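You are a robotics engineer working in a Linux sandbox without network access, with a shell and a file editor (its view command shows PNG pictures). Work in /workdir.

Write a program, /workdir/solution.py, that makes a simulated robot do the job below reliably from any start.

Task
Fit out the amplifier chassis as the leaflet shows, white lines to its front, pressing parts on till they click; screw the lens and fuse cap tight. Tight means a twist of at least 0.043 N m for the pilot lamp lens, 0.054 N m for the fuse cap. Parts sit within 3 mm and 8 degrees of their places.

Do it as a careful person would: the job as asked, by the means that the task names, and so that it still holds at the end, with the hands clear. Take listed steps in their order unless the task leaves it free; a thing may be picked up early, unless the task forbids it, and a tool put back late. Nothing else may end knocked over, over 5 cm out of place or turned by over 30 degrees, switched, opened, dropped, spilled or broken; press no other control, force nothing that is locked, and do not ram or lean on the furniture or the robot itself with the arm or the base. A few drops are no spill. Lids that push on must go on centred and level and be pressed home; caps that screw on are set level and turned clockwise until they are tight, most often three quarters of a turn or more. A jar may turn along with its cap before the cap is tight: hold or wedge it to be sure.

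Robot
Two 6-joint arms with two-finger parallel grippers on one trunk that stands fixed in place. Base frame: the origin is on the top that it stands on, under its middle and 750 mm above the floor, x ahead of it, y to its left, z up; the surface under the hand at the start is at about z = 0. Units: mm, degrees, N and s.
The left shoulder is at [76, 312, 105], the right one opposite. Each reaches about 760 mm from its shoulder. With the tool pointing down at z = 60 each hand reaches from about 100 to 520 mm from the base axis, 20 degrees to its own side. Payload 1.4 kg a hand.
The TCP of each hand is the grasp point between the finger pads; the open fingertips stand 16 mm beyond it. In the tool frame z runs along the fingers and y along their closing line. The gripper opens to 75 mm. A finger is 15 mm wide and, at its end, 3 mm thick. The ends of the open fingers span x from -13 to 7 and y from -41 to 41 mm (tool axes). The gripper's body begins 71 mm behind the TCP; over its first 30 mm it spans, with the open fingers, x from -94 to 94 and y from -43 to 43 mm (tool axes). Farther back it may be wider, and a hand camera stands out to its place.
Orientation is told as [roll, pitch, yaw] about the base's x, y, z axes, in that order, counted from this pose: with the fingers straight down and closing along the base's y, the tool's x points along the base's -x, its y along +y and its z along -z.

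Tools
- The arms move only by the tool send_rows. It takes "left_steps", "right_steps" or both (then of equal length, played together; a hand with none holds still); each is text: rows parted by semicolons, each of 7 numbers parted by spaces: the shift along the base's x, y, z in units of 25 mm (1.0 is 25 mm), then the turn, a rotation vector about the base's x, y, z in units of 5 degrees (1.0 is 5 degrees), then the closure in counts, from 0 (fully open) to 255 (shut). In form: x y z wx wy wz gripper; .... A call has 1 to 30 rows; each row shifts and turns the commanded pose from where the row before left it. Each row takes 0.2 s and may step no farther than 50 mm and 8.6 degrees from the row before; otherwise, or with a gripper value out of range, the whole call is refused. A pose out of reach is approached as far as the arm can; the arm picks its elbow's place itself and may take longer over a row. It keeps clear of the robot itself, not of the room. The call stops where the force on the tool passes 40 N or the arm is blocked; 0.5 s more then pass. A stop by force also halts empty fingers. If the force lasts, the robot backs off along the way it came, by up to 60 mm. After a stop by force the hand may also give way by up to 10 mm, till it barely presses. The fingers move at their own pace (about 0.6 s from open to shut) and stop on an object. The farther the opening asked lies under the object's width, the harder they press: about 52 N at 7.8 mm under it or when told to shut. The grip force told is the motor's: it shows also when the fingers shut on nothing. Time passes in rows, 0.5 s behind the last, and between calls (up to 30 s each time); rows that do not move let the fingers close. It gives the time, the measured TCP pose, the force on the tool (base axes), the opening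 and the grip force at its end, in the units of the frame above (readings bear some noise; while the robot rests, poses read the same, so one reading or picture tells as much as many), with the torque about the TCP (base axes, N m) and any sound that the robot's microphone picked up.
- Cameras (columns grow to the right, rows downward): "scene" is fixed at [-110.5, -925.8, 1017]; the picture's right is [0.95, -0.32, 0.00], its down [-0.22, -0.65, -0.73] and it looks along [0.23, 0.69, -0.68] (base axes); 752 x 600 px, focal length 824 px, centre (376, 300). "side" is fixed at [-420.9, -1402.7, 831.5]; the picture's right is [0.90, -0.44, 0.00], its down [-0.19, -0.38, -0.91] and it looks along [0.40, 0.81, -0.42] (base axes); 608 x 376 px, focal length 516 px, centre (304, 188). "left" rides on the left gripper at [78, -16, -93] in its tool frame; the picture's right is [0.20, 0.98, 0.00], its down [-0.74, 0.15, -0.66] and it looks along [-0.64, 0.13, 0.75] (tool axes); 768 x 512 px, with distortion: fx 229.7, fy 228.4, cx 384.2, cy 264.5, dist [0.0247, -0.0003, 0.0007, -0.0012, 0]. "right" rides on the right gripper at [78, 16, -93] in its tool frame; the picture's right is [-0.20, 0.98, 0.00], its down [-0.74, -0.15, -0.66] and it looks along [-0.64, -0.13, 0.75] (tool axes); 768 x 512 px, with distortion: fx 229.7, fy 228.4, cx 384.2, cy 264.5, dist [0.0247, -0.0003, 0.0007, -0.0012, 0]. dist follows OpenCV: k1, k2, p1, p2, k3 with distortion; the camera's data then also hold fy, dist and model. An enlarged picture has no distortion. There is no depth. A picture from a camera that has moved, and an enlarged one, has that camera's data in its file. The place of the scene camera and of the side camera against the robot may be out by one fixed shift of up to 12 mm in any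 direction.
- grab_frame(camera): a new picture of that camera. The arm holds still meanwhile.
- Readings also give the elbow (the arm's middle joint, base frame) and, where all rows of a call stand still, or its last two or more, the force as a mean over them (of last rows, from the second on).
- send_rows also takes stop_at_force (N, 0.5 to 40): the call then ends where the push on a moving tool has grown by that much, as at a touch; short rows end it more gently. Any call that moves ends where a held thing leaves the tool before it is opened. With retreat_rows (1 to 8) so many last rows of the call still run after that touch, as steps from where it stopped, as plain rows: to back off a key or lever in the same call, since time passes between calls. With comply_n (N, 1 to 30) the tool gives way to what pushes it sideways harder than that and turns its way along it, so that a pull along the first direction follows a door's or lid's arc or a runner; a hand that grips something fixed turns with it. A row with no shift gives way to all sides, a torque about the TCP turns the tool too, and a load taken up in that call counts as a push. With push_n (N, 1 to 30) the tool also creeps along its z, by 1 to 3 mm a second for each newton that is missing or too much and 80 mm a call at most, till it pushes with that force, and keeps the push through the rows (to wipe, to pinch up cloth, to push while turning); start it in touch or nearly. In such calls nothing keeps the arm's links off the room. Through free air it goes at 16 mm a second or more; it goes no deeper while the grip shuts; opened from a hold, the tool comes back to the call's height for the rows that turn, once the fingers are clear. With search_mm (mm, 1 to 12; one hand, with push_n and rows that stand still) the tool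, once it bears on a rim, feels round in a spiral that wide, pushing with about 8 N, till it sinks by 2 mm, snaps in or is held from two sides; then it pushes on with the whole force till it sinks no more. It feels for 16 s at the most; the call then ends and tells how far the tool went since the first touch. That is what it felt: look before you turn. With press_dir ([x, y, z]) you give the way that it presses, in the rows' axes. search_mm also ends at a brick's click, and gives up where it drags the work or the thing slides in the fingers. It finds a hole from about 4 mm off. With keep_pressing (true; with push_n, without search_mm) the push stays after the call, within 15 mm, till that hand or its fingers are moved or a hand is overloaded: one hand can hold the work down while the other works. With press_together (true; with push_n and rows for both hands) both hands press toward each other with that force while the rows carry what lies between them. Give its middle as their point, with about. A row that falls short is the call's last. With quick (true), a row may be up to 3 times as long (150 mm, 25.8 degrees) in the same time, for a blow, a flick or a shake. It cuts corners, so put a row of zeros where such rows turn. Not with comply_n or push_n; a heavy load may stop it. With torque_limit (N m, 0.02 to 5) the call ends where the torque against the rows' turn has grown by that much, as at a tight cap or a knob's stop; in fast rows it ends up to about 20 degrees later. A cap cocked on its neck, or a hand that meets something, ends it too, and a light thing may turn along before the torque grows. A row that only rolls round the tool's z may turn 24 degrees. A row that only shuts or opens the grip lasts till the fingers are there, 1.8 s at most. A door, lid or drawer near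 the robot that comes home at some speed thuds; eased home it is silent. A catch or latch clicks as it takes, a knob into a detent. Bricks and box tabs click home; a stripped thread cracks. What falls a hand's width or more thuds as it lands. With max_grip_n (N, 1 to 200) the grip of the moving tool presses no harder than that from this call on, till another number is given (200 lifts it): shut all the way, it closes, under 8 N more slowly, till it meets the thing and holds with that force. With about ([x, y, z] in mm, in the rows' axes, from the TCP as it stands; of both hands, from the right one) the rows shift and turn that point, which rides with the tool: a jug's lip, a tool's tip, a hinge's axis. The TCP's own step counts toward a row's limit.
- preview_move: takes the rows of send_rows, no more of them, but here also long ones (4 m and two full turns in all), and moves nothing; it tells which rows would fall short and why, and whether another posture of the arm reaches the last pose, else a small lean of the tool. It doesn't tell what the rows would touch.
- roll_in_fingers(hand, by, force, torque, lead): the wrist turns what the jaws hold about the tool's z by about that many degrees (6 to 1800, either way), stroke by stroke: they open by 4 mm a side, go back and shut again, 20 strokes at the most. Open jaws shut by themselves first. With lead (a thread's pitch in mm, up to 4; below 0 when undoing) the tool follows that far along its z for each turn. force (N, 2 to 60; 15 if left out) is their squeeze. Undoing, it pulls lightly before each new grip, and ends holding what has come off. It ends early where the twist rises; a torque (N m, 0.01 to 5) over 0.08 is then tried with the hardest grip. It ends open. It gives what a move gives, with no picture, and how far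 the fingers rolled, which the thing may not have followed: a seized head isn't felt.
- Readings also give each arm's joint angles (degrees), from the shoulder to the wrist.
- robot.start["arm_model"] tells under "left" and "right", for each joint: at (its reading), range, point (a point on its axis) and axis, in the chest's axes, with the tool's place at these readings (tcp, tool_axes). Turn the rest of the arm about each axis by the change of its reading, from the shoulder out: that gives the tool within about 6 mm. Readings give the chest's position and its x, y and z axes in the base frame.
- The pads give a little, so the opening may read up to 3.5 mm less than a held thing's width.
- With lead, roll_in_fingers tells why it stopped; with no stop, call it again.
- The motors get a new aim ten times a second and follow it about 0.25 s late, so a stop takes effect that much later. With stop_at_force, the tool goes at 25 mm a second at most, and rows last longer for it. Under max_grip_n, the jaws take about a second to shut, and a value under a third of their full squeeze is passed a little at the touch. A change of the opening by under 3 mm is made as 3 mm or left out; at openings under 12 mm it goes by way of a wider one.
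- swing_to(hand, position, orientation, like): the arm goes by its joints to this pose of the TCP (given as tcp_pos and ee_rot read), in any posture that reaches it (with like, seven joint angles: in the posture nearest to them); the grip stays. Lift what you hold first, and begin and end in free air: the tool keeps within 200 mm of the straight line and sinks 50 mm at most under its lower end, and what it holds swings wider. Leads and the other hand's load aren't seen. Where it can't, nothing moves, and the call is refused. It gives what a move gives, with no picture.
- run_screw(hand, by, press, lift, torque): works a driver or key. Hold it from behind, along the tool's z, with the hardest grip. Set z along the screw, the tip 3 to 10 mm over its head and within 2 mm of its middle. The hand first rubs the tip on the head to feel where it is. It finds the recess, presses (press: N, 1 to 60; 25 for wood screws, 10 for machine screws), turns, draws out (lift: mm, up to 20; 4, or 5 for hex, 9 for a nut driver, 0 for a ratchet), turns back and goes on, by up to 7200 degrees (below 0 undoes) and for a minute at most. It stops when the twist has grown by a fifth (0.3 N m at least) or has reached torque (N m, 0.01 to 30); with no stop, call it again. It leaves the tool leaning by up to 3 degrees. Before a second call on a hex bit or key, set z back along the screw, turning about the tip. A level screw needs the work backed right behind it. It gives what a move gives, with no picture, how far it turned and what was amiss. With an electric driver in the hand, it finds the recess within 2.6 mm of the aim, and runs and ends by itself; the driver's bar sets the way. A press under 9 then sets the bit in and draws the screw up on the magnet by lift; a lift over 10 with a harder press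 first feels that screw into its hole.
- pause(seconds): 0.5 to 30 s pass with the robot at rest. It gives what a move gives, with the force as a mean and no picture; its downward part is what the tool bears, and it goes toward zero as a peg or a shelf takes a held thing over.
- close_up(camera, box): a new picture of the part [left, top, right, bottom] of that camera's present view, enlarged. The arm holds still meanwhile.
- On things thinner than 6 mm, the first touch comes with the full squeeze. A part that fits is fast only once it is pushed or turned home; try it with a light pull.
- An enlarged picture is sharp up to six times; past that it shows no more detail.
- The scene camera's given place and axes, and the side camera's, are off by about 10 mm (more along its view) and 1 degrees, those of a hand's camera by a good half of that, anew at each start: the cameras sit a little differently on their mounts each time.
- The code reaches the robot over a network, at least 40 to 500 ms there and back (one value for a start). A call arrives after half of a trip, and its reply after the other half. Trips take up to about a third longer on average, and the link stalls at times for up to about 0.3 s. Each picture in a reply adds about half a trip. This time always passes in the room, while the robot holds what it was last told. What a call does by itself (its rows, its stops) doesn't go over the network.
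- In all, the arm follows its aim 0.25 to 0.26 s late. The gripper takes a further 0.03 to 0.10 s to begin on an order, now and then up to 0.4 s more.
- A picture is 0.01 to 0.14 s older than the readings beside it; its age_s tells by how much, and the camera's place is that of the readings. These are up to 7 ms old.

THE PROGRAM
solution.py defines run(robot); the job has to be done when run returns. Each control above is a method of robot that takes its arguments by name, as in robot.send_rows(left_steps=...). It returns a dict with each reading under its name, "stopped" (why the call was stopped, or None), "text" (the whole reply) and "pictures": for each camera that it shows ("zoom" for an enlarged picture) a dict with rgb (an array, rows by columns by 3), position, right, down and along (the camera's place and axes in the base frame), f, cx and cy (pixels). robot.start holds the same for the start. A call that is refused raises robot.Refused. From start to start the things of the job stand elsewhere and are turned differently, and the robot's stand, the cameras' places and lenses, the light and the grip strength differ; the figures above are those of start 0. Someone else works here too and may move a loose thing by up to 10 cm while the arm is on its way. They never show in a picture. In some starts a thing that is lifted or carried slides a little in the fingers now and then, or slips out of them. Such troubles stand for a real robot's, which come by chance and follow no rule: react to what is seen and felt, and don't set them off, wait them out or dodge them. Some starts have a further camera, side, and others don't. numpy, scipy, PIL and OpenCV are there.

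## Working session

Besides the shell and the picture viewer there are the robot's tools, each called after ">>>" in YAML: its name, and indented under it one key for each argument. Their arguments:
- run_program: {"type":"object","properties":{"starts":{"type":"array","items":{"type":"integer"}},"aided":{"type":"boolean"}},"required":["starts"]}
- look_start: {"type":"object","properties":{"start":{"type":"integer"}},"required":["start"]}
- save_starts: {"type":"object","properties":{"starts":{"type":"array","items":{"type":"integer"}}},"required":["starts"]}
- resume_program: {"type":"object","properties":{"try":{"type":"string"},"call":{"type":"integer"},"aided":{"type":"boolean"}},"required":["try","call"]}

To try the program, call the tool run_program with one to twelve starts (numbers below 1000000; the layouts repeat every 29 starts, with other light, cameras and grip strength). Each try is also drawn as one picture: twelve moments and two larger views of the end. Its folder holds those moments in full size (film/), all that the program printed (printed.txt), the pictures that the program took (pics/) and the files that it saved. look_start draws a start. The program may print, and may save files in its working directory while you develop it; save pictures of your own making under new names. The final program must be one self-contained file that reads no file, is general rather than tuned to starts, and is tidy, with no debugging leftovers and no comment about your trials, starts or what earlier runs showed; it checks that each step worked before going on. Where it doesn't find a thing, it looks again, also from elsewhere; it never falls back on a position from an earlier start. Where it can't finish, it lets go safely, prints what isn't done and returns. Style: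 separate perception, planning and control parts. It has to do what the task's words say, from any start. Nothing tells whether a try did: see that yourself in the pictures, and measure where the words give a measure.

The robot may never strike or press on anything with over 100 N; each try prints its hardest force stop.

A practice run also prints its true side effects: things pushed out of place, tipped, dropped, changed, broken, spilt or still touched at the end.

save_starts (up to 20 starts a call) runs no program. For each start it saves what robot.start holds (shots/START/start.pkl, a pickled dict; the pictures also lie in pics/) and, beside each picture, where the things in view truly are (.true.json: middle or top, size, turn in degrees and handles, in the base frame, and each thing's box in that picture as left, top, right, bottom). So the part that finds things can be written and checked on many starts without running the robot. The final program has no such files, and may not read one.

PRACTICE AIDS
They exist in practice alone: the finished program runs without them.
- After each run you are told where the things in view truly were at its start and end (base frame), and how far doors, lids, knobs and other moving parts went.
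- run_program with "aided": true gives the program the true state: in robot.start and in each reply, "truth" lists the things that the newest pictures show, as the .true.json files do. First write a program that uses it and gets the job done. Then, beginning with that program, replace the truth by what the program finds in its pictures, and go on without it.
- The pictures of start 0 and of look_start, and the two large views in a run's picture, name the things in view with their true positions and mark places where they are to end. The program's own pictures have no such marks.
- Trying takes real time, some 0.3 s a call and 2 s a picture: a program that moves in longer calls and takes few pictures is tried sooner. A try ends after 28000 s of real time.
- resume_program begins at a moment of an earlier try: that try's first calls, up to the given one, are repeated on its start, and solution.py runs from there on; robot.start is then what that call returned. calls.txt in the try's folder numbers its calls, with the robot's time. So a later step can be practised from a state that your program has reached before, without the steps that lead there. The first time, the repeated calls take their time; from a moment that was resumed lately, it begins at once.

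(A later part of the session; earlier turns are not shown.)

```bash
cd /workdir; cat src/d_scan.py src/a3_parts.py
```

```text
# ======================================================================================
# Perception: how well a part in a given pose explains a picture
# ======================================================================================

# Mean and spread of warmth (log red/blue), greenness and log brightness; then the share of
# places where what lies behind or round it shows instead.
COLOURS = {
    "mat": ((-0.33, 0.04, 4.3), (0.09, 0.04, 0.7), 0), "table": ((0.16, 0.03, 4.8), (0.11, 0.04, 0.65), 0),
    "wood": ((0.62, 0.08, 4.4), (0.2, 0.05, 0.7), 0), "strip": ((0.9, -0.4, 3.8), (0.3, 0.15, 0.6), 0),
    "steel": ((0.05, 0.02, 4.6), (0.13, 0.04, 0.65), 0.3), "metal": ((0.1, 0.02, 4.9), (0.12, 0.04, 0.5), 0.1),
    "black": ((0.12, 0.02, 3.4), (0.11, 0.05, 0.4), 0.03), "hole": ((0.0, 0.02, 3.1), (0.2, 0.05, 0.5), 0.2),
    "anode": ((0.06, 0.02, 4.3), (0.11, 0.04, 0.4), 0.05), "mica": ((0.12, 0.02, 4.8), (0.13, 0.04, 0.45), 0.2),
    "mirror": ((0.1, 0.02, 4.3), (0.25, 0.05, 0.7), 0.4), "pins": ((0.1, 0.02, 4.2), (0.15, 0.05, 0.6), 0.4),
    "red": ((1.25, -0.55, 3.9), (0.3, 0.16, 0.5), 0.02), "blue": ((-1.05, -0.2, 4.1), (0.3, 0.1, 0.55), 0.02),
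    "amber": ((1.35, 0.08, 4.3), (0.35, 0.12, 0.5), 0.02), "cream": ((0.27, 0.04, 4.9), (0.12, 0.04, 0.5), 0.05),
    "glass": ((0.08, 0.02, 4.6), (0.15, 0.04, 0.5), 0.4)}
MATERIALS = list(COLOURS)


class Probes:
    """Points on a kind of part, in axes that turn with the viewer: x toward it, z along the part.

    Patches tell the colour that is to be expected, edges a line along their tangent. Their weights,
    area and length as seen, are tabled by the angle between the part's axis and the viewer."""

    STEP = 5.0

    def __init__(self, kind):
        self.heights = np.array([0.0] + [h + 1e-3 * i for i, (h, _, _) in enumerate(kind.outline)])
        self.radii = np.array([0.0] + [r for _, r, _ in kind.outline])
        angles = np.radians(np.arange(0, 181, self.STEP))
        self.ways = np.column_stack([np.sin(angles), 0 * angles, np.cos(angles)])
        patches, edges = [], []
        corners = [(0.0, 0.0, None)] + kind.outline
        for (h0, r0, _), (h1, r1, material) in zip(corners[:-1], corners[1:]):
            length = math.hypot(h1 - h0, r1 - r0)
            count = math.ceil(length / 7)
            for t in (np.arange(count) + 0.5) / count:
                h, r = h0 + t * (h1 - h0), r0 + t * (r1 - r0)
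                for u in map(level, range(18, 360, 36)):
                    normal = (u * (h1 - h0) - EZ * (r1 - r0)) / length
                    patches.append((r * u + h * EZ, normal, 0.63 * r * length / count, MATERIALS.index(material)))
            edges += self._sides(h0, r0, h1, r1, 1.0, {"pins": (1, 0.5, 0), "glass": ()}.get(material, (1,)))
            if r1 > 0 and material not in ("pins", "glass") and length > 1.5:
                edges += self._rim(h1, r1, 1.0)
        if kind.glass:
            low, high, r = kind.glass
            edges += self._sides(low, r, high, r, 0.6, (1,)) + self._rim(low, r, 0.4)
        points, normals, areas, materials = map(np.array, zip(*patches))
        weights = np.maximum(self.ways @ normals.T, 0) * areas * self._visible(points)
        used = weights.max(0) > 1
        self.patches, self.patch_weights, self.materials = self._padded(points[used]), weights[:, used].astype(np.float32), materials[used]
        points, tangents, lengths = map(np.array, zip(*edges))
        weights = np.sqrt(1.0001 - (self.ways @ tangents.T) ** 2) * lengths * self._visible(points)
        self.edges, self.edge_weights, self.tangents = self._padded(points), weights.astype(np.float32), tangents.astype(np.float32)

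    @staticmethod
    def _padded(points):
        return np.column_stack([points, np.ones(len(points))]).astype(np.float32)

    @staticmethod
    def _rim(h, r, strength):
        count = 8 if r < 7 else 14
        return [(r * u + h * EZ, cross(EZ, u), strength * 2 * math.pi * r / count) for u in map(level, np.arange(count) * 360 / count)]

    @staticmethod
    def _sides(h0, r0, h1, r1, strength, shares):
        if h1 - h0 < 2 or r0 - r1 > h1 - h0:
            return []
        count = math.ceil((h1 - h0) / 6)
        outs = {(math.sqrt(1 - s * s), sign * s, 0) for s in shares for sign in (1, -1)}
        return [((r0 + t * (r1 - r0)) * vec(*u) + (h0 + t * (h1 - h0)) * EZ, unit((r1 - r0) * vec(*u) + (h1 - h0) * EZ), strength * (h1 - h0) / count)
                for t in (np.arange(count) + 0.5) / count for u in sorted(outs)]

    def _visible(self, points):
        steps = np.geomspace(0.6, 90, 50)[:, None, None]
        seen = []
        for way in self.ways:
            p = points + steps * way
            seen.append(np.all(np.hypot(p[..., 0], p[..., 1]) > np.interp(p[..., 2], self.heights, self.radii, -1, -1) - 0.3, 0))
        return np.array(seen)


probes_of = functools.lru_cache(maxsize=None)(Probes)


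def thin_edges(view):
    """One pixel wide edges, as the cosine and sine of twice their direction, fading where they are weak."""
    smooth = np.log(view.blurred(1.1) + 14.0)
    gx, gy = (cv2.Sobel(smooth, -1, dx, 1 - dx, scale=0.125) for dx in (1, 0))
    mean = np.full((1, 3), 1 / 3, np.float32)
    a, b = cv2.transform(gy * gy - gx * gx, mean), cv2.transform(-2 * gx * gy, mean)
    power = np.hypot(a, b) + 1e-9
    nx, ny = cv2.polarToCart(None, cv2.phase(-a, -b) / 2)
    x, y = np.meshgrid(np.arange(view.width, dtype=np.float32), np.arange(view.height, dtype=np.float32))
    beside = np.maximum(*[cv2.remap(power, x + s * nx, y + s * ny, cv2.INTER_LINEAR) for s in (1, -1)])
    strength = (power > beside) * np.clip(np.log(power / 0.012 ** 2) / 3.2, 0, 1) / power
    return a * strength, b * strength


class Scan:
    """A picture made ready for finding parts at about a distance, against the room that is known."""

    CELL = 4
    BLURS = (2.4, 1.0, 0.4)

    def __init__(self, view, room, distance):
        self.view, self.scale = view, view.f[0] / distance
        self.size = (view.width // self.CELL, view.height // self.CELL)
        grid = (np.stack(np.meshgrid(*map(np.arange, self.size)), -1).reshape(-1, 2) + 0.5) * self.CELL
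        solid, depth = (a.reshape(self.size[::-1]) for a in room.cast(view.eye, view.rays(grid)))
        self.behind = np.array([MATERIALS.index(s.material) if s.material in COLOURS else -1 for s in room.solids])[solid]
        self.depth = depth.astype(np.float32)
        self.free = np.pad(np.ones(np.subtract(self.size[::-1], 2), np.float32), 1)
        self.cover(view.hand, 0.8)
        self.colour_maps = self._colour_maps()
        self.edge_maps = self._edge_maps()

    def cover(self, balls, spare=0.0):
        """Leaves out what these balls (x, y, z, radius) hide."""
        view = self.view
        c = apply(inv(view.T), balls[:, :3])
        for centre, ahead, radius in zip(view.pixels_of(c), c, balls[:, 3]):
            if ahead[2] > 0.5 * norm(ahead) > radius:
                size = (radius + spare) * view.f[0] * norm(ahead) / ahead[2] ** 2
                cv2.circle(self.free, tuple(int(v) for v in centre / self.CELL), round(size / self.CELL), 0, -1)

    def _colour_maps(self):
        """For each material, how much better it explains each place than the room behind does."""
        r, g, b = np.log(cv2.resize(self.view.rgb, self.size, interpolation=cv2.INTER_AREA).astype(np.float32) + 8).transpose(2, 0, 1)
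        colour = np.stack([r - b, g - (r + b) / 2, (r + g + b) / 3], -1)
        mat = (self.behind == 0) & (self.free > 0) & (colour[..., 0] < -0.12)
        if mat.sum() > 500:
            colour[..., :2] -= np.clip(np.median(colour[mat], 0) - COLOURS["mat"][0], -0.12, 0.12)[:2]
        odds = np.array([(1 + np.sum(((colour - np.float32(mean)) / np.float32(spread)) ** 2, -1) / 5) ** -4 / np.prod(spread)
                         for mean, spread, _ in COLOURS.values()])
        room = np.take_along_axis(odds, np.maximum(self.behind, 0)[None], 0)[0]
        room = np.where(self.behind < 0, 0.5 * odds[MATERIALS.index("table")] + 0.3 * odds[MATERIALS.index("black")] + 6, room) + 0.5
        shares = np.float32([share for _, _, share in COLOURS.values()])[:, None, None]
        return (np.clip(np.log((1 - shares) * (odds + 0.5) / room + shares), -2.5, 2.5) * self.free).astype(np.float32).reshape(-1, self.size[0])

    def _edge_maps(self):
        free = cv2.resize(self.free, (self.view.width, self.view.height))
        a, b = thin_edges(self.view)
        thin, maps = cv2.merge([a * free, b * free]), []
        for blur in self.BLURS:
            sigma = max(0.9, blur * self.scale)
            shrink = 2 ** int(min(2, math.log2(max(1, sigma / 1.2))))
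            small = cv2.resize(thin, None, fx=1 / shrink, fy=1 / shrink, interpolation=cv2.INTER_AREA)
            field = cv2.GaussianBlur(small, (0, 0), sigma / shrink) * (2.5 * sigma)
            field /= np.maximum(1, np.hypot(field[..., :1], field[..., 1:]) ** 0.7)
            maps.append((shrink, field))
        return maps

    def _look(self, points, frames, slack=6.0):
        """The pixels of probes, their own directions, and whether nothing known hides them by more than slack."""
        c = points @ frames
        n = c[..., :2] / np.maximum(c[..., 2:], 5)
        pixels = n * np.float32(self.view.f) + np.float32(self.view.centre)
        cells = np.clip(pixels / self.CELL - 0.5, 0, np.float32(self.size) - 1)
        reach = c[..., 2] * np.sqrt(1 + n[..., 0] ** 2 + n[..., 1] ** 2)
        seen = cv2.remap(self.free, cells, None, cv2.INTER_NEAREST) * (cv2.remap(self.depth, cells, None, cv2.INTER_NEAREST) > reach - slack)
        return pixels, cells, n, seen

    def worth(self, spots):
        """How well the picture shows what is round each spot; zero if it does not."""
        seen = self.whiteness(spots[:, None] + 25 * np.array([EX, -EX, EY, -EY, 0 * EX]))[1]
        return seen[:, 4] * seen.mean(1) ** 3 * unit(self.view.eye - spots)[:, 2] / np.linalg.norm(self.view.eye - spots, axis=1)

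    def evidence(self, kind, middles, axes, sharpness):
        """For many poses of a part: how much the picture speaks for each, and the share of its surface
        and the length of its edges that are in sight."""
        probes, view = probes_of(kind), self.view
        toward = unit(view.eye - middles)
        row = np.rint(np.degrees(np.arccos(np.clip(np.sum(axes * toward, 1), -1, 1))) / probes.STEP).astype(int)
        side = unit(np.cross(axes, toward + 1e-6 * EX))
        frames = np.float32(np.stack([np.cross(side, axes), side, axes, middles - axes * kind.length / 2 - view.eye], 1) @ view.T[:3, :3])
        slack = min(6.0, 0.7 * kind.radius)
        _, cells, _, seen = self._look(probes.patches, frames, slack)
        cells[..., 1] += probes.materials * self.size[1]
        weights = probes.patch_weights[row]
        colours = np.sum(cv2.remap(self.colour_maps, cells, None, cv2.INTER_LINEAR) * seen * weights, 1)
        shown = np.sum(seen * weights, 1) / weights.sum(1)
        pixels, _, n, seen = self._look(probes.edges, frames, slack)
        t = probes.tangents @ frames[:, :3]
        dx, dy = t[..., 0] - n[..., 0] * t[..., 2], t[..., 1] - n[..., 1] * t[..., 2]
        shrink, field = self.edge_maps[sharpness]
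        found = cv2.remap(field, pixels / shrink - 0.5, None, cv2.INTER_LINEAR)
        along = (found[..., 0] * (dx * dx - dy * dy) + found[..., 1] * 2 * dx * dy) / (dx * dx + dy * dy + 1e-6)
        lengths = seen * probes.edge_weights[row]
        lines = np.sum((along - (0.3, 0.22, 0.15)[sharpness]) * lengths, 1)
        return lines + (0.08, 0.06, 0.03)[sharpness] * max(1.0, 9 / kind.radius) * colours, shown, lengths.sum(1)

    def whiteness(self, points):
        """The logarithm of the weakest colour at points, and whether they are in sight."""
        local = np.float32(apply(inv(self.view.T), points.reshape(len(points), -1, 3)))
        pixels, _, _, seen = self._look(local, np.eye(3, dtype=np.float32))
        white = np.log(self.view.sample(pixels, self.view.rgb).min(-1) + 10.0)
        return white.reshape(points.shape[:-1]), seen.reshape(points.shape[:-1])


# ======================================================================================
# The parts. Each is round about its own z, which starts at its foot; its x points to its
# white line, if it has one.
# ======================================================================================


class Kind:
    """outline: (height, radius, material) corners from the middle of the foot round to the middle of the top.

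    glass: the clear bulb's ends and radius.
    line: the white line's two ends as (height, radius), how far from its middle it is white and where
    it no longer is, and its contrast.
    droop: the slope of its axis as it lies."""

    def __init__(self, name, count, outline, glass=None, line=None, droop=0.0):
        self.name, self.count, self.outline, self.glass, self.line, self.droop = name, count, outline, glass, line, droop
        self.length = outline[-1][0]
        self.radius = max([r for _, r, _ in outline] + [glass[2] if glass else 0.0])
        self.pins = max([(0.0, 0.0)] + [(h, r) for h, r, material in outline if material == "pins"])

    def girth(self, heights):
        """The radius that fingers would meet at these heights."""
        steps = [h + 1e-3 * i for i, (h, _, _) in enumerate(self.outline)]
        radii = np.interp(heights, steps, [r for _, r, _ in self.outline], 0, 0)
        if self.glass:
            radii = np.where((heights > self.glass[0]) & (heights < self.glass[1]), self.glass[2], radii)
        return radii


def octal_tube(name, count, base, top):
    outline = [(0, 9.5, "pins"), (12, 9.5, "pins"), (12, 16, base), (32.5, 16, base), (32.5, 8.5, base),
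               (36, 8.5, "anode"), (36, 13.1, "mica"), (37, 13.1, "mica"), (37, 8.5, "mica"), (top - 13.4, 8.5, "anode"),
               (top - 8, 8.5, "glass"), (top - 8, 14.2, "mirror"), (top - 4, 12, "mirror"), (top, 0, "mirror")]
    return Kind(name, count, outline, (32.5, top - 8, 14.2), ((15, 16.2), (28, 16.2), 0.85, 3.0, 1.0), 1.8 / (top - 40.5))


def knob(name, count, colour):
    outline = [(0, 3.3, "hole"), (0, 11.35, colour), (2.5, 11.35, colour), (2.5, 9.25, colour), (16.5, 9.25, colour),
               (18.1, 8.25, colour), (18.1, 0, colour)]
    return Kind(name, count, outline, line=((18.5, 1), (18.5, 7.6), 0.6, 1.56, 0.7), droop=0.15)


POWER = octal_tube("power tube", 2, "black", 76.7)
RECTIFIER = octal_tube("rectifier", 1, "red", 86.2)
CAPACITOR = Kind("capacitor", 1, [(0, 9.5, "pins"), (12, 9.5, "pins"), (12, 16, "black"), (65.4, 16, "blue"),
                                  (65.4, 14.4, "blue"), (67.4, 14.4, "metal"), (67.4, 0, "metal")],
                 line=((18, 16.1), (60.5, 16.1), 0.85, 3.0, 1.3))
PREAMP = Kind("preamp tube", 3, [(0, 6, "pins"), (7.5, 6, "pins"), (11.3, 6.2, "glass"), (11.3, 9.1, "mica"), (12.3, 9.1, "mica"),
                                 (12.3, 6.2, "mica"), (42.7, 6.2, "anode"), (48.2, 6.2, "glass"), (48.2, 10.1, "mirror"),
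                                 (52.1, 8.7, "mirror"), (54.1, 3, "mirror"), (56.6, 0, "mirror")], (7.5, 48.2, 10.1))
SHIELD = Kind("shield", 3, [(0, 13.1, "black"), (61.5, 13.1, "steel"), (63, 12.9, "metal"),
                            (63, 4.5, "metal"), (63, 0, "hole")])
FUSE = Kind("fuse", 1, [(0, 3.1, "mirror"), (7, 3.1, "mirror"), (25, 3, "cream"), (32, 3.1, "mirror"), (32, 0, "mirror")])
LENS = Kind("pilot lamp lens", 1, [(0, 9.6, "mirror"), (8, 9.6, "mirror"), (8, 7.6, "metal"), (12.2, 6.4, "amber"),
                                   (15, 4, "amber"), (15, 0, "amber")])
CAP = Kind("fuse cap", 1, [(0, 7, "hole"), (0, 10.3, "black"), (23, 10.3, "black"), (25, 9.3, "black"), (25, 0, "black")])
BLACK_KNOB = knob("black knob", 3, "black")
RED_KNOB = knob("red knob", 2, "red")
KINDS = [POWER, RECTIFIER, CAPACITOR, PREAMP, SHIELD, FUSE, LENS, CAP, BLACK_KNOB, RED_KNOB]


class Part:
    """A part at a pose. line_seen: its x truly points to its white line, rather than to where that is likely."""

    def __init__(self, kind, T, score=0.0):
        self.kind, self.T, self.score = kind, T, score
        self.line_seen, self.line_hidden, self.fitted = False, False, False
        self.history = []  # the poses that it has been taken from
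        self.failures = []  # each arm's name and pose that have failed to get it
        self.nudges = []  # from where and which way it has been nudged
        self.likeness, self.doubts = 1.0, 0  # how well it has shown at best, and how often it has not been there
        self.vouched = False  # it has just been found in the same place from two sides

    @property
    def axis(self):
        return self.T[:3, 2]

    @property
    def tilt(self):
        return angle_between(self.axis, EZ)

    def at(self, height):
        return self.T[:3, 3] + height * self.axis

    @property
    def middle(self):
        return self.at(self.kind.length / 2)

    @property
    def blocked_ways(self):
        return [way for start, way in self.nudges if norm(start - self.middle) < 4]

    def bands(self):
        pins, radius = self.kind.pins
        return [(0.0, pins, radius)] * (pins > 0) + [(pins, self.kind.length, self.kind.radius)]

    def solids(self):
        return [rod(self.at(low), self.at(high), radius) for low, high, radius in self.bands()]

    def balls(self):
        """Balls (x, y, z, radius) that roughly fill the part."""
        balls = []
        for low, high, radius in self.bands():
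            r = min(radius, (high - low) / 2)
            rim = [(radius - r) * self.T[:3, :3] @ level(a) for a in range(0, 360, 60 if r < radius else 360)]
            for z in np.linspace(low + 0.7 * r, high - 0.7 * r, math.ceil((high - low) / (1.2 * r))):
                balls += [(*(self.at(z) + out), r) for out in rim]
        return np.array(balls)


def placed(kind, middle, axis, front=EX, score=0.0):
    return Part(kind, pose(frame_on_axis(axis, front), middle - unit(axis) * kind.length / 2), score)


# ======================================================================================
# The job, in the leaflet's order
# ======================================================================================


class Seat:
    """Where a part goes. The heights are those of the part's foot: clear of everything, on each rim
    that it has to slip past, and home. It is then pressed, screwed (by this lead a turn) or just left."""

    def __init__(self, name, kind, place, clear, rims, home, pressed=False, lead=0.0):
        self.name, self.kind, self.place = name, kind, place * (1, 1, 0)
        self.clear, self.rims, self.home, self.pressed, self.lead = clear, rims, home, pressed, lead

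    def pose(self, height):
        """The part's pose at a height, with its white line to the front."""
        return pose(rot(180 * EZ), self.place + height * EZ)


def seats_in_order():
    octal = zip(("first power socket", "second power socket", "rectifier socket", "capacitor socket"),
                (POWER, POWER, RECTIFIER, CAPACITOR), OCTAL_SOCKETS)
    knobs = (RED_KNOB, BLACK_KNOB, BLACK_KNOB, BLACK_KNOB, RED_KNOB)
    return ([Seat(name, kind, place, 73, [73], 61, pressed=True) for name, kind, place in octal]
            + [Seat(f"preamp socket {i + 1}", PREAMP, p, 67.2, [67.2], 60, pressed=True) for i, p in enumerate(NOVAL_SOCKETS)]
            + [Seat(f"preamp tube {i + 1}", SHIELD, p, 116, [112, 67.2], 59.5, pressed=True) for i, p in enumerate(NOVAL_SOCKETS)]
            + [Seat("fuse holder", FUSE, FUSE_HOLDER, 79, [79], 59),
               Seat("pilot lamp", LENS, PILOT_STUD, 68, [68], 59.5, lead=1.0),
               Seat("fuse holder", CAP, FUSE_HOLDER, 91, [79], 70.5, lead=1.5)]
            + [Seat(f"shaft {i + 1}", kind, p, 72, [72], 61, pressed=True) for i, (kind, p) in enumerate(zip(knobs, SHAFTS))])
```

```bash
cd /workdir; ls runs/040_start487 runs/040_start487/film | head -40; cat dev/pl.py; cat dev/rv.py; cat dev/p5.py
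```

```text
runs/040_start487:
calls.txt
ck_47.pkl
film
film.png
log.txt
pics
printed.txt
solution.py
views.pkl

runs/040_start487/film:
00_0s.png
01_13s.png
02_29s.png
03_39s.png
04_51s.png
05_91s.png
06_138s.png
07_186s.png
08_209s.png
09_234s.png
10_266s.png
11_280s.png
"""pl.py RUN START [from to]: list hand pictures with times; pl.py RUN START m name...: montage"""
import sys,glob,os,json
from PIL import Image, ImageDraw
run,s=sys.argv[1:3]
d=f'runs/{run}_start{s}/'
fs=sorted([f for f in glob.glob(d+'pics/*.json') if 'zoom' not in f and 'true' not in f and not os.path.basename(f).startswith('000')],key=lambda f:int(os.path.basename(f).split('_')[0]))
calls=[l.split() for l in open(d+'calls.txt') if 'grab_frame' in l]
info={int(os.path.basename(f).split('_')[0]):(f,c) for f,c in zip(fs,calls)}
if len(sys.argv)>3 and sys.argv[3] in 'mz':
    ids=[int(a) for a in sys.argv[4:]]
    n=3 if len(ids)>4 else 2; w=1536//n; h=w*2//3
    M=Image.new('RGB',(w*n,h*((len(ids)+n-1)//n)))
    for i,k in enumerate(ids):
        f,c=info[k]
        p=f[:-5]+'.png' if sys.argv[3]=='m' else d+f'pics/{k+1:03d}_zoom.png'
        im=Image.open(p).convert('RGB'); im.thumbnail((w,h)) if im.size[0]>=w else None
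        if im.size[0]<w and im.size[1]<h:
            r=min(w/im.size[0],h/im.size[1]); im=im.resize((int(im.size[0]*r),int(im.size[1]*r)),Image.LANCZOS)
        ImageDraw.Draw(im).text((5,5),f'{s} {k} t={c[1]} '+str([int(v) for v in json.load(open(f))['position']]),fill=(255,255,0))
        M.paste(im,((i%n)*w,(i//n)*h))
    M.save('v/pl.png')
else:
    a,b=(float(sys.argv[3]),float(sys.argv[4])) if len(sys.argv)>4 else (0,1e9)
    print(len(fs),len(calls))
    print(' '.join(f"{k}{os.path.basename(f).split('_')[1][0].upper()}@{float(c[1]):.0f}("+','.join(str(int(v)) for v in json.load(open(f))['position'])+')' for k,(f,c) in info.items() if a<=float(c[1])<=b))
exec(open('/workdir/dev/lib.py').read())
KN={k.name:k for k in KINDS}
def rundir(r,s): return f'/workdir/runs/{r:03d}_start{s}'
@functools.lru_cache(maxsize=2)
def load(r,s):
    f=open(rundir(r,s)+'/views.pkl','rb'); V={}
    while True:
        try: d=pickle.load(f)
        except (EOFError,pickle.UnpicklingError): break
        if d['tag']=='result': V[d['n']]['result']=Part(KN[d['kind']],d['T'])
        else: d['start']=s; V[d['n']]=d
    return V
def parts_of(d):
    P=[]
    for n,T,l,f in d['parts']:
        p=Part(KN[n],T); p.line_seen,p.fitted=l,f; P.append(p)
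    return P
def scan_from(d,without='same'):
    v=thaw(d); P=parts_of(d); w=d['without'] if without=='same' else without
    fy=300*(1 if d['arm']=='left' else -1)-CY[d['start']%29]
    room=Room(floors()+fixtures()+furniture()+[leaflet_solid(leaflet_pose(150,20,0)),block((-251,-147,fy-118,fy+118),35),post(vec(-199,fy,130),58)]+[so for i,p in enumerate(P) if i!=w and not (callable(w) and w(p)) for so in p.solids()])
    return Scan(v,room,norm(v.eye-d['target']))
def truths(d): return [dict(t,p=vec(*t['centre'])-(259.0,CY[d['start']%29],0)) for t in d['truth'] if 'centre' in t]
def label(im,s,c=(0,255,255)): cv2.putText(im,str(s),(2,12),0,0.42,c); return im
def sheet(ims,cols,path):
    h,w=ims[0].shape[:2]; ims=[cv2.resize(i,(w,h)) for i in ims]; ims+= [np.zeros_like(ims[0])]*(-len(ims)%cols)
    cv2.imwrite(path,np.vstack([np.hstack(ims[i:i+cols]) for i in range(0,len(ims),cols)]))
R27=[147,148,149,152,153,155,156,157,159,163,164,165]
import sys
ARGS=sys.argv[1:]; sys.argv=['x']
exec(open('/workdir/dev/p1.py').read().split("if __name__")[0])
ground=Ground(); random=np.random.default_rng(0)
for s in [int(a) for a in ARGS[0].split(',')]:
  for flip in (0,1):
    arms,parts=setup_truth(s,flip)
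    if len(ARGS)>2:
        x,y,z,h=eval(ARGS[2]); k=globals()[ARGS[3]]; p=min((p for p in parts if p.kind is k),key=lambda p:norm(p.middle-(x,y,z))); p.T=placed(k,vec(x,y,z),level(h+180*flip),-EZ).T
    n=0; T0=time.time()
    for seat in seats_in_order()[:int(ARGS[1])]:
        for step in range(9):
            options=[p for p in parts if p.kind is seat.kind and not p.fitted]
            if not options: print(s,seat.name,'no part'); break
            def pl(spare=12): return [Planner({a:Room(floors()+fixtures()+furniture()+[so for o in parts if o is not p for so in o.solids()]+a.stand()+arms[1-i].solids()) for i,a in enumerate(arms)},ground,p,seat,0.0,spare) for p in options]
            m=next_move(pl()); how=''
            if m is None:
                m=next_move(pl(),[Planner.nudged_free]); how='nudge'
                if m is None: m=next_move([x.reach_in(e) for e in (0,1) for x in pl(12)]); how='r12'
                if m is None: m=next_move([x.reach_in(e) for e in (0,1) for x in pl(7)]); how='r7'
                if m is None: m=next_move(pl(),[Planner.nudged_anyhow]); how='anyhow'
            if m is None: print('  ',s,flip,seat.kind.name,'NO MOVE',[(p.middle.round().tolist(),round(heading(p.axis))) for p in options]); parts.remove(options[0]); break
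            p=m.part; n+=1
            if how or m.gap<1.4*p.kind.radius: print('  ',s,flip,seat.kind.name,how,p.middle.round(),round(heading(p.axis)),m.stroke if m.stroke is None else (m.stroke[-2].round(),(p.T@m.grip)[:3,3].round(),(p.T@m.grip)[:3,2].round(1)),f'gap {m.gap:.0f} cost {m.cost:.0f} lean {angle_between(m.grip[:3,2],-EZ):.0f}')
            p.nudges+=[(p.middle,EX)]*(m.stroke is not None); p.T=m.place
            if m.seated: p.fitted=True; break
        else: print('  ',s,flip,seat.name,'LOOP')
    print(s,'moves',n,f'cpu {time.time()-T0:.0f}',flush=True)
```

```bash
cd /workdir; cat src/h_arm.py; cat src/f_paths.py
```

```text
# ======================================================================================
# Control: one arm. Its joints are soft, so it is told poses through its model, and presses
# by aiming beyond what it touches.
# ======================================================================================


class Setback(Exception):
    """A step did not go as it should."""


class GiveUp(Exception):
    """The job cannot go on."""


def closure_for(gap):
    return int(np.clip(round(255 * (1 - gap / OPEN)), 0, 255))


class Arm:
    BENCH_GUESS = vec(260.0, 120.0, 0.0)
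    LEFT_LENS = vec(77.5, -16.1, -93.4)  # in the tool frame, as the robot reckons it

    def __init__(self, robot, name):
        self.robot, self.name = robot, name
        self.kinematics = Kinematics(robot.start["arm_model"][name], robot.start["chest position"])
        self.model = ArmModel(self.kinematics, self.BENCH_GUESS)
        self.rest_posture = vec(50.0 * self.kinematics.sign_of_side, -28.0, 108.0, 80.0, 0.0, 0.0)
        self.closure, self.play, self.q, self.clicked = 0, 0.0, None, False
        self.part, self.held, self.held_gap = None, None, 0.0
        self._note(robot.start)
        self.aim, camera = self.read, View(robot.start["pictures"][name]).T
        self.lens = pose((inv(self.read) @ camera)[:3, :3], self.LEFT_LENS * (1, self.kinematics.sign_of_side, 1))
        self.camera_shift = (camera - self.read @ self.lens)[:3, 3]  # by which all its pictures are told to be off

    def _note(self, reply):
        self.reply, self.gap = reply, reply[f"{self.name}_finger_gap"]
        self.clicked |= bool(re.search(r"heard:.*(snap|click)", reply["text"]))
        self._note_pose(pose_from_reading(reply[f"{self.name}_tcp_pos"], reply[f"{self.name}_ee_rot"]))

    def _note_pose(self, read):
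        self.read, q = read, self.kinematics.inverse(read)
        self._note_swing(self.kinematics.from_reading(self.reply[f"{self.name}_joint angles"]) if np.isnan(q).any() else q)
        if self.part:
            self.part.T = self.tool @ self.held

    def _note_swing(self, q):
        if self.q is not None:
            self.play = float(np.clip(self.play + (q[0] - self.q[0]) / 0.15, -1, 1))
        self.q = q

    @property
    def tool(self):
        """Where the tool truly is."""
        return self.model.tool(self.q, self.play)

    @property
    def aimed(self):
        """Where the tool would truly be if it touched nothing."""
        q = self.kinematics.inverse(self.aim)
        return self.tool if np.isnan(q).any() else self.model.tool(q, self.play)

    @property
    def foot(self):
        return self.model.on_bench(self.kinematics.base * (1, 1, 0))

    @property
    def load(self):
        """The held part as balls in the tool frame."""
        return Part(self.part.kind, self.held).balls() if self.part else None

    def solids(self, q=None):
        """The arm as an obstacle for the other one, with the room that the robot keeps round it."""
        (shoulder, elbow, wrist, root), T = self.model.chain(self.q if q is None else q)
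        return [post(shoulder + 60 * EZ, 85), rod(shoulder, elbow, 80), rod(elbow, wrist, 80), rod(wrist, root, 80),
                Solid(T @ pose(p=(5, 0, -110)), (140, 100, 90)), Solid(T @ pose(p=(-35, 0, -12)), (75, 80, 48))]

    def stand_solids(self):
        """The arm's own foot, and the mast that stands between the arms."""
        x, y, _ = self.foot
        mast = self.model.on_bench(vec(-20, 0, 0)) * (1, 1, 0)
        return [block((x - 52, x + 52, y - 118, y + 118), 35.0), post(vec(x, y, 130), 58), post(mast + 700 * EZ, 86)]

    def reaches(self, T, margin=-2.0):
        return self.kinematics.margin(self.model.joints(T, self.play)) > margin

    def posture(self, T):
        if not self.reaches(T):
            raise Setback(f"a pose is out of the {self.name} arm's reach")
        return self.model.joints(T, self.play)

    def _row(self, A, B):
        step = np.concatenate([(B[:3, 3] - A[:3, 3]) / 25.0, rotvec(B[:3, :3] @ A[:3, :3].T) / 5.0])
        return " ".join(f"{v:.4f}" for v in step) + f" {self.closure}"

    def _send(self, aims, **options):
        """Steps through these aims, given as the motors read them; gives why it has not got there, if so."""
        for first in range(0, len(aims), 30):
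            poses = [self.aim] + aims[first:first + 30]
            rows = "; ".join(self._row(A, B) for A, B in zip(poses, poses[1:]))
            try:
                self._note(self.robot.send_rows(**{f"{self.name}_steps": rows}, **options))
            except self.robot.Refused as refusal:
                raise Setback(f"a move was refused: {refusal}")
            stopped = self.reply["stopped"]
            self.aim = self.read if stopped else poses[-1]
            if self.part and (stopped or self.gap < 0.5 * self.held_gap):
                self._note(self.robot.pause(seconds=0.5))
                if self.gap < 0.5 * self.held_gap:
                    raise Setback(f"the {self.part.kind.name} has left the fingers")
            if stopped or "out of reach" in self.reply["text"]:
                return stopped or "a pose is out of its reach"
        return None

    def _send_all(self, aims, **options):
        stopped = self._send(aims, **options)
        if stopped:
            raise Setback(f"the {self.name} arm was stopped: {stopped}")

    def follow(self, path, stride=42.0):
        """Goes through a path of postures in free air, slowing down at its corners."""
        aims, self.aim = [], self.read
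        for a, b in zip(path, path[1:]):
            fine = [self.kinematics.forward(q) for q in np.linspace(a, b, 17)]
            gaps = np.array([pose_gap(A, B) for A, B in zip(fine, fine[1:])]).max(0) * 16
            count = math.ceil(max(gaps[0] / stride, gaps[1] / 8.2, 0.01))
            pace = np.concatenate([[0.35], np.ones(count - 1), [0.45, 0.2]])
            aims += [self.kinematics.forward(a + (b - a) * share) for share in np.cumsum(pace) / pace.sum()]
            self._note_swing(b)
        self._send_all(aims)
        if pose_gap(self.read, self.aim)[0] > 22:
            raise Setback(f"the {self.name} arm is held up")

    def _pressing(self, q, force, outward=0.0):
        """The joints to aim for, so that the held part's foot, stopped at a posture, presses down."""
        kinematics = self.kinematics
        return np.clip(kinematics.pressing(q, self.held[:3, 3], force, outward), kinematics.low + 1, kinematics.high - 1)

    def _aims(self, poses, stride, force=0.0):
        """The aims along straight lines through true poses, at most a stride apart."""
        aims = [self.aim]
        for q in map(self.posture, poses):
            A, B = aims[-1], self.kinematics.forward(self._pressing(q, force) if force else q)
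            distance, angle = pose_gap(A, B)
            count = math.ceil(max(distance / stride, angle / 8.4, 0.01))
            aims += [blend(A, B, (i + 1) / count) for i in range(count)]
        return aims[1:]

    def glide(self, *poses, stride=8.0):
        self._send_all(self._aims(poses, stride))

    def pull(self, T):
        """Aims for a pose that the held part may keep the hand from; False if it is cut short."""
        return not self._send(self._aims([T], 4.0))

    def rub(self, poses, force):
        """Draws the held part's foot over a surface with this force, or more where the arm is stiff,
        and ends bearing on it a little harder."""
        q, forward = self.posture(poses[-1]), self.kinematics.forward
        give = max(forward(q)[2, 3] - forward(self._pressing(q, 1.0))[2, 3], 0.7)
        self._send_all(self._aims(poses, 9.0, force * max(1, 2 / give)) + [forward(self._pressing(q, max(5, 7 / give)))])

    def close_in(self, T, last=8.0):
        """Goes straight to a pose, and makes up for its lag before the last stretch; gives whether nothing held it up."""
        near = blend(T, self.tool, min(last / (pose_gap(T, self.tool)[0] + 1e-6), 0.6))
        for goal, within in ((near, 12.0), (T, 6.0)):
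            self.aim = self.read
            self.glide(goal)
            if pose_gap(self.tool, goal)[0] > within:
                return False
        self.settle(T, 1.6, 2)
        return pose_gap(self.tool, T)[0] < 4

    def twist(self, poses, torque):
        """Turns through true poses; gives whether this much torque has stopped it."""
        stopped = self._send(self._aims(poses, 12.0), torque_limit=torque)
        if stopped and "torque" not in stopped:
            raise Setback(f"the {self.name} arm was stopped: {stopped}")
        return bool(stopped)

    def settle(self, T, within=0.8, tries=3):
        """Corrects what the soft joints leave over; only for use in free air."""
        for _ in range(tries):
            if max(pose_gap(self.tool, T)) < within:
                break
            self.aim = self.read
            self.glide(T, stride=6.0)

    def press(self, q, force):
        """Presses the held part's foot down on what has stopped it at a posture; False if it is cut short.

        Close to its own stand the arm also presses a little outward, since it may not aim into the stand."""
        start = self.kinematics.inverse(self.aim)
        goal = self._pressing(q, force, 0.1 * (norm((self.part.middle - self.foot)[:2]) < 175))
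        count = math.ceil(np.abs(goal - start).max() / 0.8 + 0.01)
        return not self._send([self.kinematics.forward(step) for step in np.linspace(start, goal, count + 1)[1:]])

    def set_gap(self, gap, force=200):
        self.closure = closure_for(gap)
        self._send([self.aim], max_grip_n=force)

    def grip(self, part, force):
        """Closes the fingers on a part, which comes to lie midway between them."""
        self.set_gap(0, force)
        held = Part(part.kind, inv(self.tool) @ part.T)
        if abs(held.axis[1]) > 0.7:
            touch, R = held.middle, align(held.axis, held.axis * EY)
        else:
            touch, R = held.at((10 * EZ - held.at(0)) @ held.axis), align(held.axis, held.axis * (1, 0, 1))
        self.held = pose(R @ held.T[:3, :3], touch * (1, 0, 1) + R @ (held.at(0) - touch))
        self.part, self.held_gap = part, self.gap

    def release(self, gap, gently=False):
        """Opens the fingers; gently, they first let the part come to rest between them."""
        self.part = None
        if gently:
            self.set_gap(self.gap + 4.5)
        self.set_gap(gap)

    def picture(self, box=None):
        """A picture from the hand's camera, or an enlarged part of it, with the lens's true pose."""
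        if box is None:
            reply = self.robot.grab_frame(camera=self.name)
        else:
            reply = self.robot.close_up(camera=self.name, box=[int(round(b)) for b in box])
        view = View(reply["pictures"]["zoom" if box is not None else self.name])
        camera = shifted(view.T, -self.camera_shift)
        if box is None:  # the arm may have crept on since its last reading
            self._note_pose(camera @ inv(self.lens))
        view.shot = Shot(self.q, self.play, inv(self.read) @ camera)
        view.past_fingers = view.shot.lens[:3, :3].T @ vec(1.0, 0.0, 0.62)
        view.T, view.gap = self.model.camera(view.shot), self.gap
        return view


# ======================================================================================
# Planning: the arm's shape, clear paths and places to look from
# ======================================================================================

OPEN = 75.0
LINK_RADIUS = 41.0
RANDOM = np.random.default_rng(0)


def finger_edge(z):
    """The x of a finger's sloping edge; its straight edge is at x = 7 and its tip at z = 16."""
    return np.interp(z, (-50, -40, -20, 0, 8, 16), (-95, -68, -44, -24, -13, -8))


@functools.lru_cache(maxsize=None)
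def hand_balls(gap, side):
    """Balls (x, y, z, radius in the tool frame) that fill the fingers, the gripper and its camera."""
    balls = []
    for z in (15.5, 10, 4, -3, -11, -20, -30, -41, -53):
        r = np.interp(z, (-55, -30, -10, 0, 7, 16), (22, 13, 8, 5.5, 4.4, 3)) / 2
        far = finger_edge(z)
        for x in np.linspace(7 - r, far + r, 1 + math.ceil((7 - far - 2 * r) / max(5, 1.6 * r))):
            balls += [(x, s * (gap / 2 + r), z, r) for s in (1, -1)]
    wide = max(45, gap / 2 + 25) - 12
    balls += [(x, y, -77, 12.5) for x in np.linspace(-83, -5, 5) for y in np.linspace(-wide, wide, 6)]
    balls += [(-44, 0, z, 31) for z in (-105, -130, -155, -178)]
    balls += [(-15 + 93 * t, -16 * side * t, -118, 10) for t in np.linspace(0, 1, 7)]
    return np.array(balls + [(88, -16 * side, -103, 20)], float)


@functools.lru_cache(maxsize=None)
def hand_groups(gap, closed_gap, side):
    """The hand's balls and its closed fingertips in groups of neighbours.

    The balls are made the larger the farther they are from the fingertips."""
    closed = hand_balls(closed_gap, side)
    balls = np.concatenate([hand_balls(gap, side), closed[closed[:, 2] > 0]])
    balls[:, 3] += 0.03 * np.maximum(np.hypot(balls[:, 0], balls[:, 2] - 8) - 15, 0)
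    groups = [balls]
    while len(groups) < 16:
        group = groups.pop(int(np.argmax([np.ptp(g[:, :3], axis=0).max() * len(g) ** 0.5 for g in groups])))
        along = group[:, np.ptp(group[:, :3], axis=0).argmax()]
        groups += [group[along <= along.mean()], group[along > along.mean()]]
    return np.array([np.resize(group, (max(map(len, groups)), 4)) for group in groups])


class Clearance:
    """How far an arm, with its fingers at a gap and a load (balls in the tool frame), keeps from a room."""

    LEVERS = np.radians(vec(430, 430, 380, 260, 190, 110))

    def __init__(self, model, room, gap, load=None):
        self.model, self.room = model, room
        self.balls = hand_balls(round(gap), model.kinematics.sign_of_side)
        if load is not None:
            self.balls = np.concatenate([self.balls, load])

    def of_hand(self, T):
        return float((self.room.distances(apply(T, self.balls[:, :3])).min(1) - self.balls[:, 3]).min())

    def of_arm(self, q):
        (shoulder, elbow, wrist, root), T = self.model.chain(q)
        links = np.concatenate([np.linspace(elbow, wrist, 6, endpoint=False), apply(T, self.model.kinematics.wrist_points(q))])
        clear = self.room.distances(np.concatenate([apply(T, self.balls[:, :3]), links])).min(1)
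        clear -= np.concatenate([self.balls[:, 3], np.full(len(links), LINK_RADIUS)])
        return float(min(clear.min(), 3.5 * self.model.kinematics.folding_margin(q), (root - shoulder) @ level(q[0]) - 45))

    def travel(self, a, b):
        """About the farthest that any point of the hand goes between two postures."""
        return norm((b - a) * self.LEVERS)


def plan_path(clearance, start, goal, margin=16.0):
    """Postures from start to goal, clear of the room between each and the next; None if none are found.

    Close to either end the path may come as near to things as that end does."""
    ends = [(q, min(clearance.of_arm(q) - 1.0, margin)) for q in (start, goal)]

    def spare(q):
        wanted = min([margin] + [clear + 0.2 * clearance.travel(q, end) for end, clear in ends])
        return clearance.of_arm(q) - wanted

    def reach(a, b):
        """How much of the way from a to b is free."""
        length, done = clearance.travel(a, b), 0.0
        room = spare(a)
        while done < length:
            ahead = min(length, done + max(7.0, 0.8 * room))
            room = spare(a + (b - a) * ahead / length)
            if room < 0:
                return done / length
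            done = ahead
        return 1.0

    if reach(start, goal) == 1.0:
        return [start, goal]
    kinematics = clearance.model.kinematics
    low = np.maximum(np.minimum(start, goal) - (25, 35, 45, 50, 30, 50), kinematics.low + 5)
    high = np.minimum(np.maximum(start, goal) + (25, 12, 20, 20, 30, 50), kinematics.high - 5)
    trees = [[[start]], [[goal]]]
    ceiling = max(kinematics.forward(start)[2, 3], kinematics.forward(goal)[2, 3], 140.0) + 40
    for attempt in range(500):
        target, tips = min(RANDOM.uniform(low, high, (8, 6)), key=lambda q: max(kinematics.forward(q)[2, 3], ceiling + attempt / 2)), []
        for tree in trees[::1 if attempt % 2 else -1]:
            branch = min(tree, key=lambda path: clearance.travel(path[-1], target))
            share = reach(branch[-1], target)
            if share == 0:
                break
            target = branch[-1] + (target - branch[-1]) * (share if share == 1 else 0.85 * share)
            tree.append(branch + [target])
            tips.append(share)
        if len(tips) == 2 and tips[1] == 1.0:
            return shorten(trees[0][-1] + trees[1][-1][-2::-1], reach)
    return None


def shorten(path, reach):
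    """Drops corners of a path and draws the others in, as far as it stays clear."""
    for attempt in range(12):
        i = 1
        while i < len(path) - 1:
            before, corner, after = path[i - 1:i + 2]
            if attempt % 4 == 0 and reach(before, after) == 1.0:
                del path[i]
                continue
            middle = before + (after - before) * RANDOM.uniform(0.2, 0.8)
            drawn = corner + (middle - corner) * RANDOM.uniform(0.0, 0.7, 6)
            if reach(before, drawn) == 1.0 and reach(drawn, after) == 1.0:
                path[i] = drawn
            i += 1
    return path


def way_clear(clearance, q):
    """Where the tool gets farthest from things by a short straight move, without first coming nearer to them."""
    model, kinematics = clearance.model, clearance.model.kinematics
    tool, start = model.tool(q), clearance.of_arm(q)
    best, merit = tool, min(start, 18.0)
    for main in (-tool[:3, 2], EZ):
        for way in [main] + [unit(main + aside * level(a)) for aside in (0.35, 1.0, 4.0) for a in range(0, 360, 45)]:
            for far in range(5, 76, 5):
                T = shifted(tool, far * way)
                posture = model.joints(T)
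                if kinematics.margin(posture) < min(kinematics.margin(q), 1.0) or clearance.of_arm(posture) < min(start, 4.0) - 1.2:
                    break
                worth = min(clearance.of_arm(posture), 18.0) - far / 40 - 2 * norm(way - main)
                best, merit = max((best, merit), (T, worth), key=lambda option: option[1])
    return best


def way_out(clearance, tool, part, rise=25.0):
    """The tool's poses that lift a part it has just gripped, drawing it out sideways first if that is clearer."""
    model = clearance.model
    if part.tilt < 60:
        return [shifted(tool, rise * part.axis)]

    def squeeze(aside):
        steps = [aside * share for share in (0.3, 0.6, 1)] + [aside + rise * share * EZ for share in (0.2, 0.5, 1)]
        beyond = min(model.kinematics.margin(model.joints(shifted(tool, step))) for step in (aside, steps[-1])) < 0
        return sum(max(0.0, 1.5 - clearance.of_hand(shifted(tool, step))) for step in steps) + norm(aside) / 20 + 100 * beyond

    aside = min([0 * EZ] + [far * level(a) + 0.5 * EZ for far in (5, 12, 25, 38, 50) for a in range(0, 360, 30)], key=squeeze)
    return [shifted(tool, aside), shifted(tool, aside + rise * EZ)]


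def tool_turns(tilts, yaw_step):
    """Orientations of the tool: pointing down or leaning by these angles, at every heading."""
    leans = [rot(level(a) * tilt) for tilt in tilts for a in range(0, 360, 45 if tilt else 360)]
    return np.array([lean @ rot(EZ * yaw) @ TOOL_DOWN for lean in leans for yaw in range(0, 360, yaw_step)])


LOOKING_TURNS = tool_turns((0, 10, 20, 30, 42), 15)


def viewpoint(clearance, now, eye, target, margin=22.0, heading_wanted=None):
    """A clear posture, close to the present one, with the camera at eye and the target well in its picture."""
    model = clearance.model
    lens = vec(CAMERA_AT[0], -16 * model.kinematics.sign_of_side, CAMERA_AT[2])
    way = unit(target - eye) @ LOOKING_TURNS
    down = np.degrees(np.arctan2(-way[:, 0], way[:, 2]))
    across = np.degrees(np.arcsin(way[:, 1]))
    off_centre = np.hypot((down - 14) / 9, across / 22)
    poses = np.array([pose(R, eye - R @ lens) for R in LOOKING_TURNS[off_centre < 1]]).reshape(-1, 4, 4)
    postures = model.rough_joints(poses)
    cost = np.linalg.norm((postures - now) * clearance.LEVERS, axis=1) + 110 * off_centre[off_centre < 1]
    if heading_wanted is not None:
        cost += 8 * np.abs(wrap(np.degrees(np.arctan2(-poses[:, 1, 0], -poses[:, 0, 0])) - heading_wanted))
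    reached = model.kinematics.margin(postures) > 5
    return next((q for q in postures[reached][np.argsort(cost[reached])][:40] if clearance.of_arm(q) > margin), None)
```

```bash
cd /workdir; python dev/pl.py 040 487 | cut -c1-1500
```

```text
28 28
5L@7(137,272,270) 8L@14(245,265,274) 12L@21(231,422,238) 17L@30(251,268,268) 20L@34(265,323,270) 24L@36(216,436,258) 29L@40(207,561,261) 33L@43(252,609,253) 37L@46(312,579,255) 40L@48(333,587,249) 44L@51(339,445,244) 47L@54(301,435,251) 51L@57(147,511,231) 54L@60(227,553,159) 61L@127(261,668,87) 72L@141(266,666,95) 76L@177(333,533,155) 84L@190(339,533,179) 89L@205(387,550,158) 93L@210(416,603,240) 96L@218(303,608,161) 99L@221(302,597,151) 103L@224(322,515,198) 106L@229(438,632,195) 110L@235(322,606,153) 113L@238(228,556,149) 117L@249(385,549,157) 127L@266(137,690,148)
```

```bash
cd /workdir; python dev/pl.py 040 487 z 54 57 61 76 84 89
```

```text
Traceback (most recent call last):
  File "/workdir/dev/pl.py", line 14, in <module>
    f,c=info[k]
        ~~~~^^^
KeyError: 57
```

View /workdir/v/pl.png

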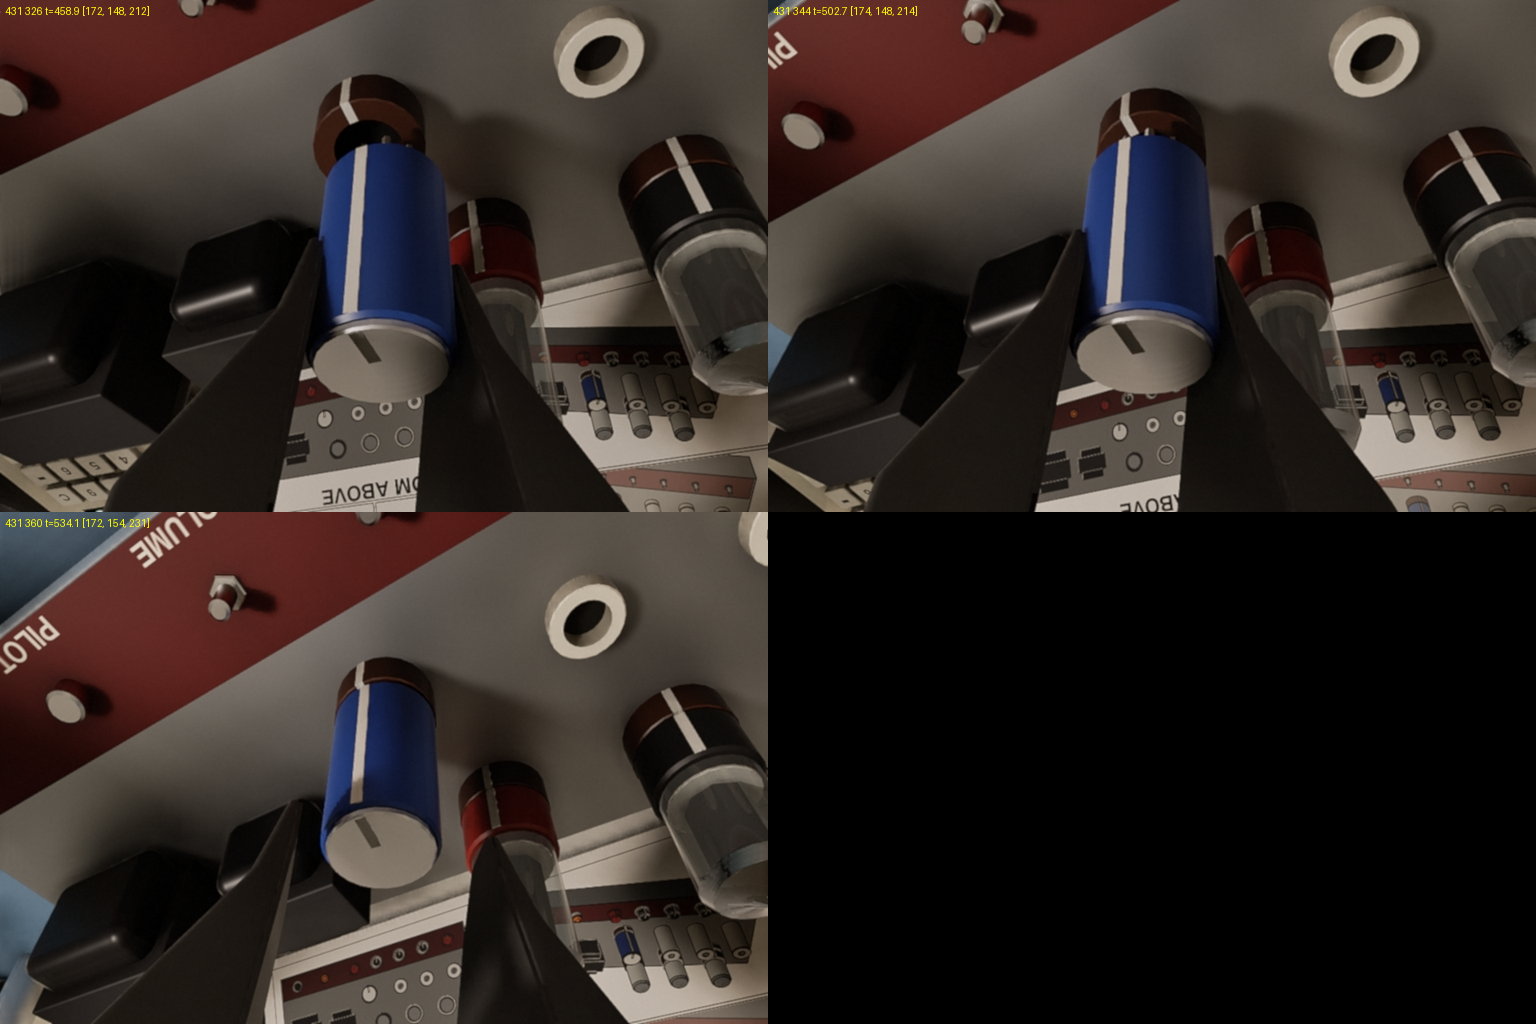

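```bash
cd /workdir; python dev/pl.py 040 487 z 54 61 72 76 84 117
```

```text
(no output)
```

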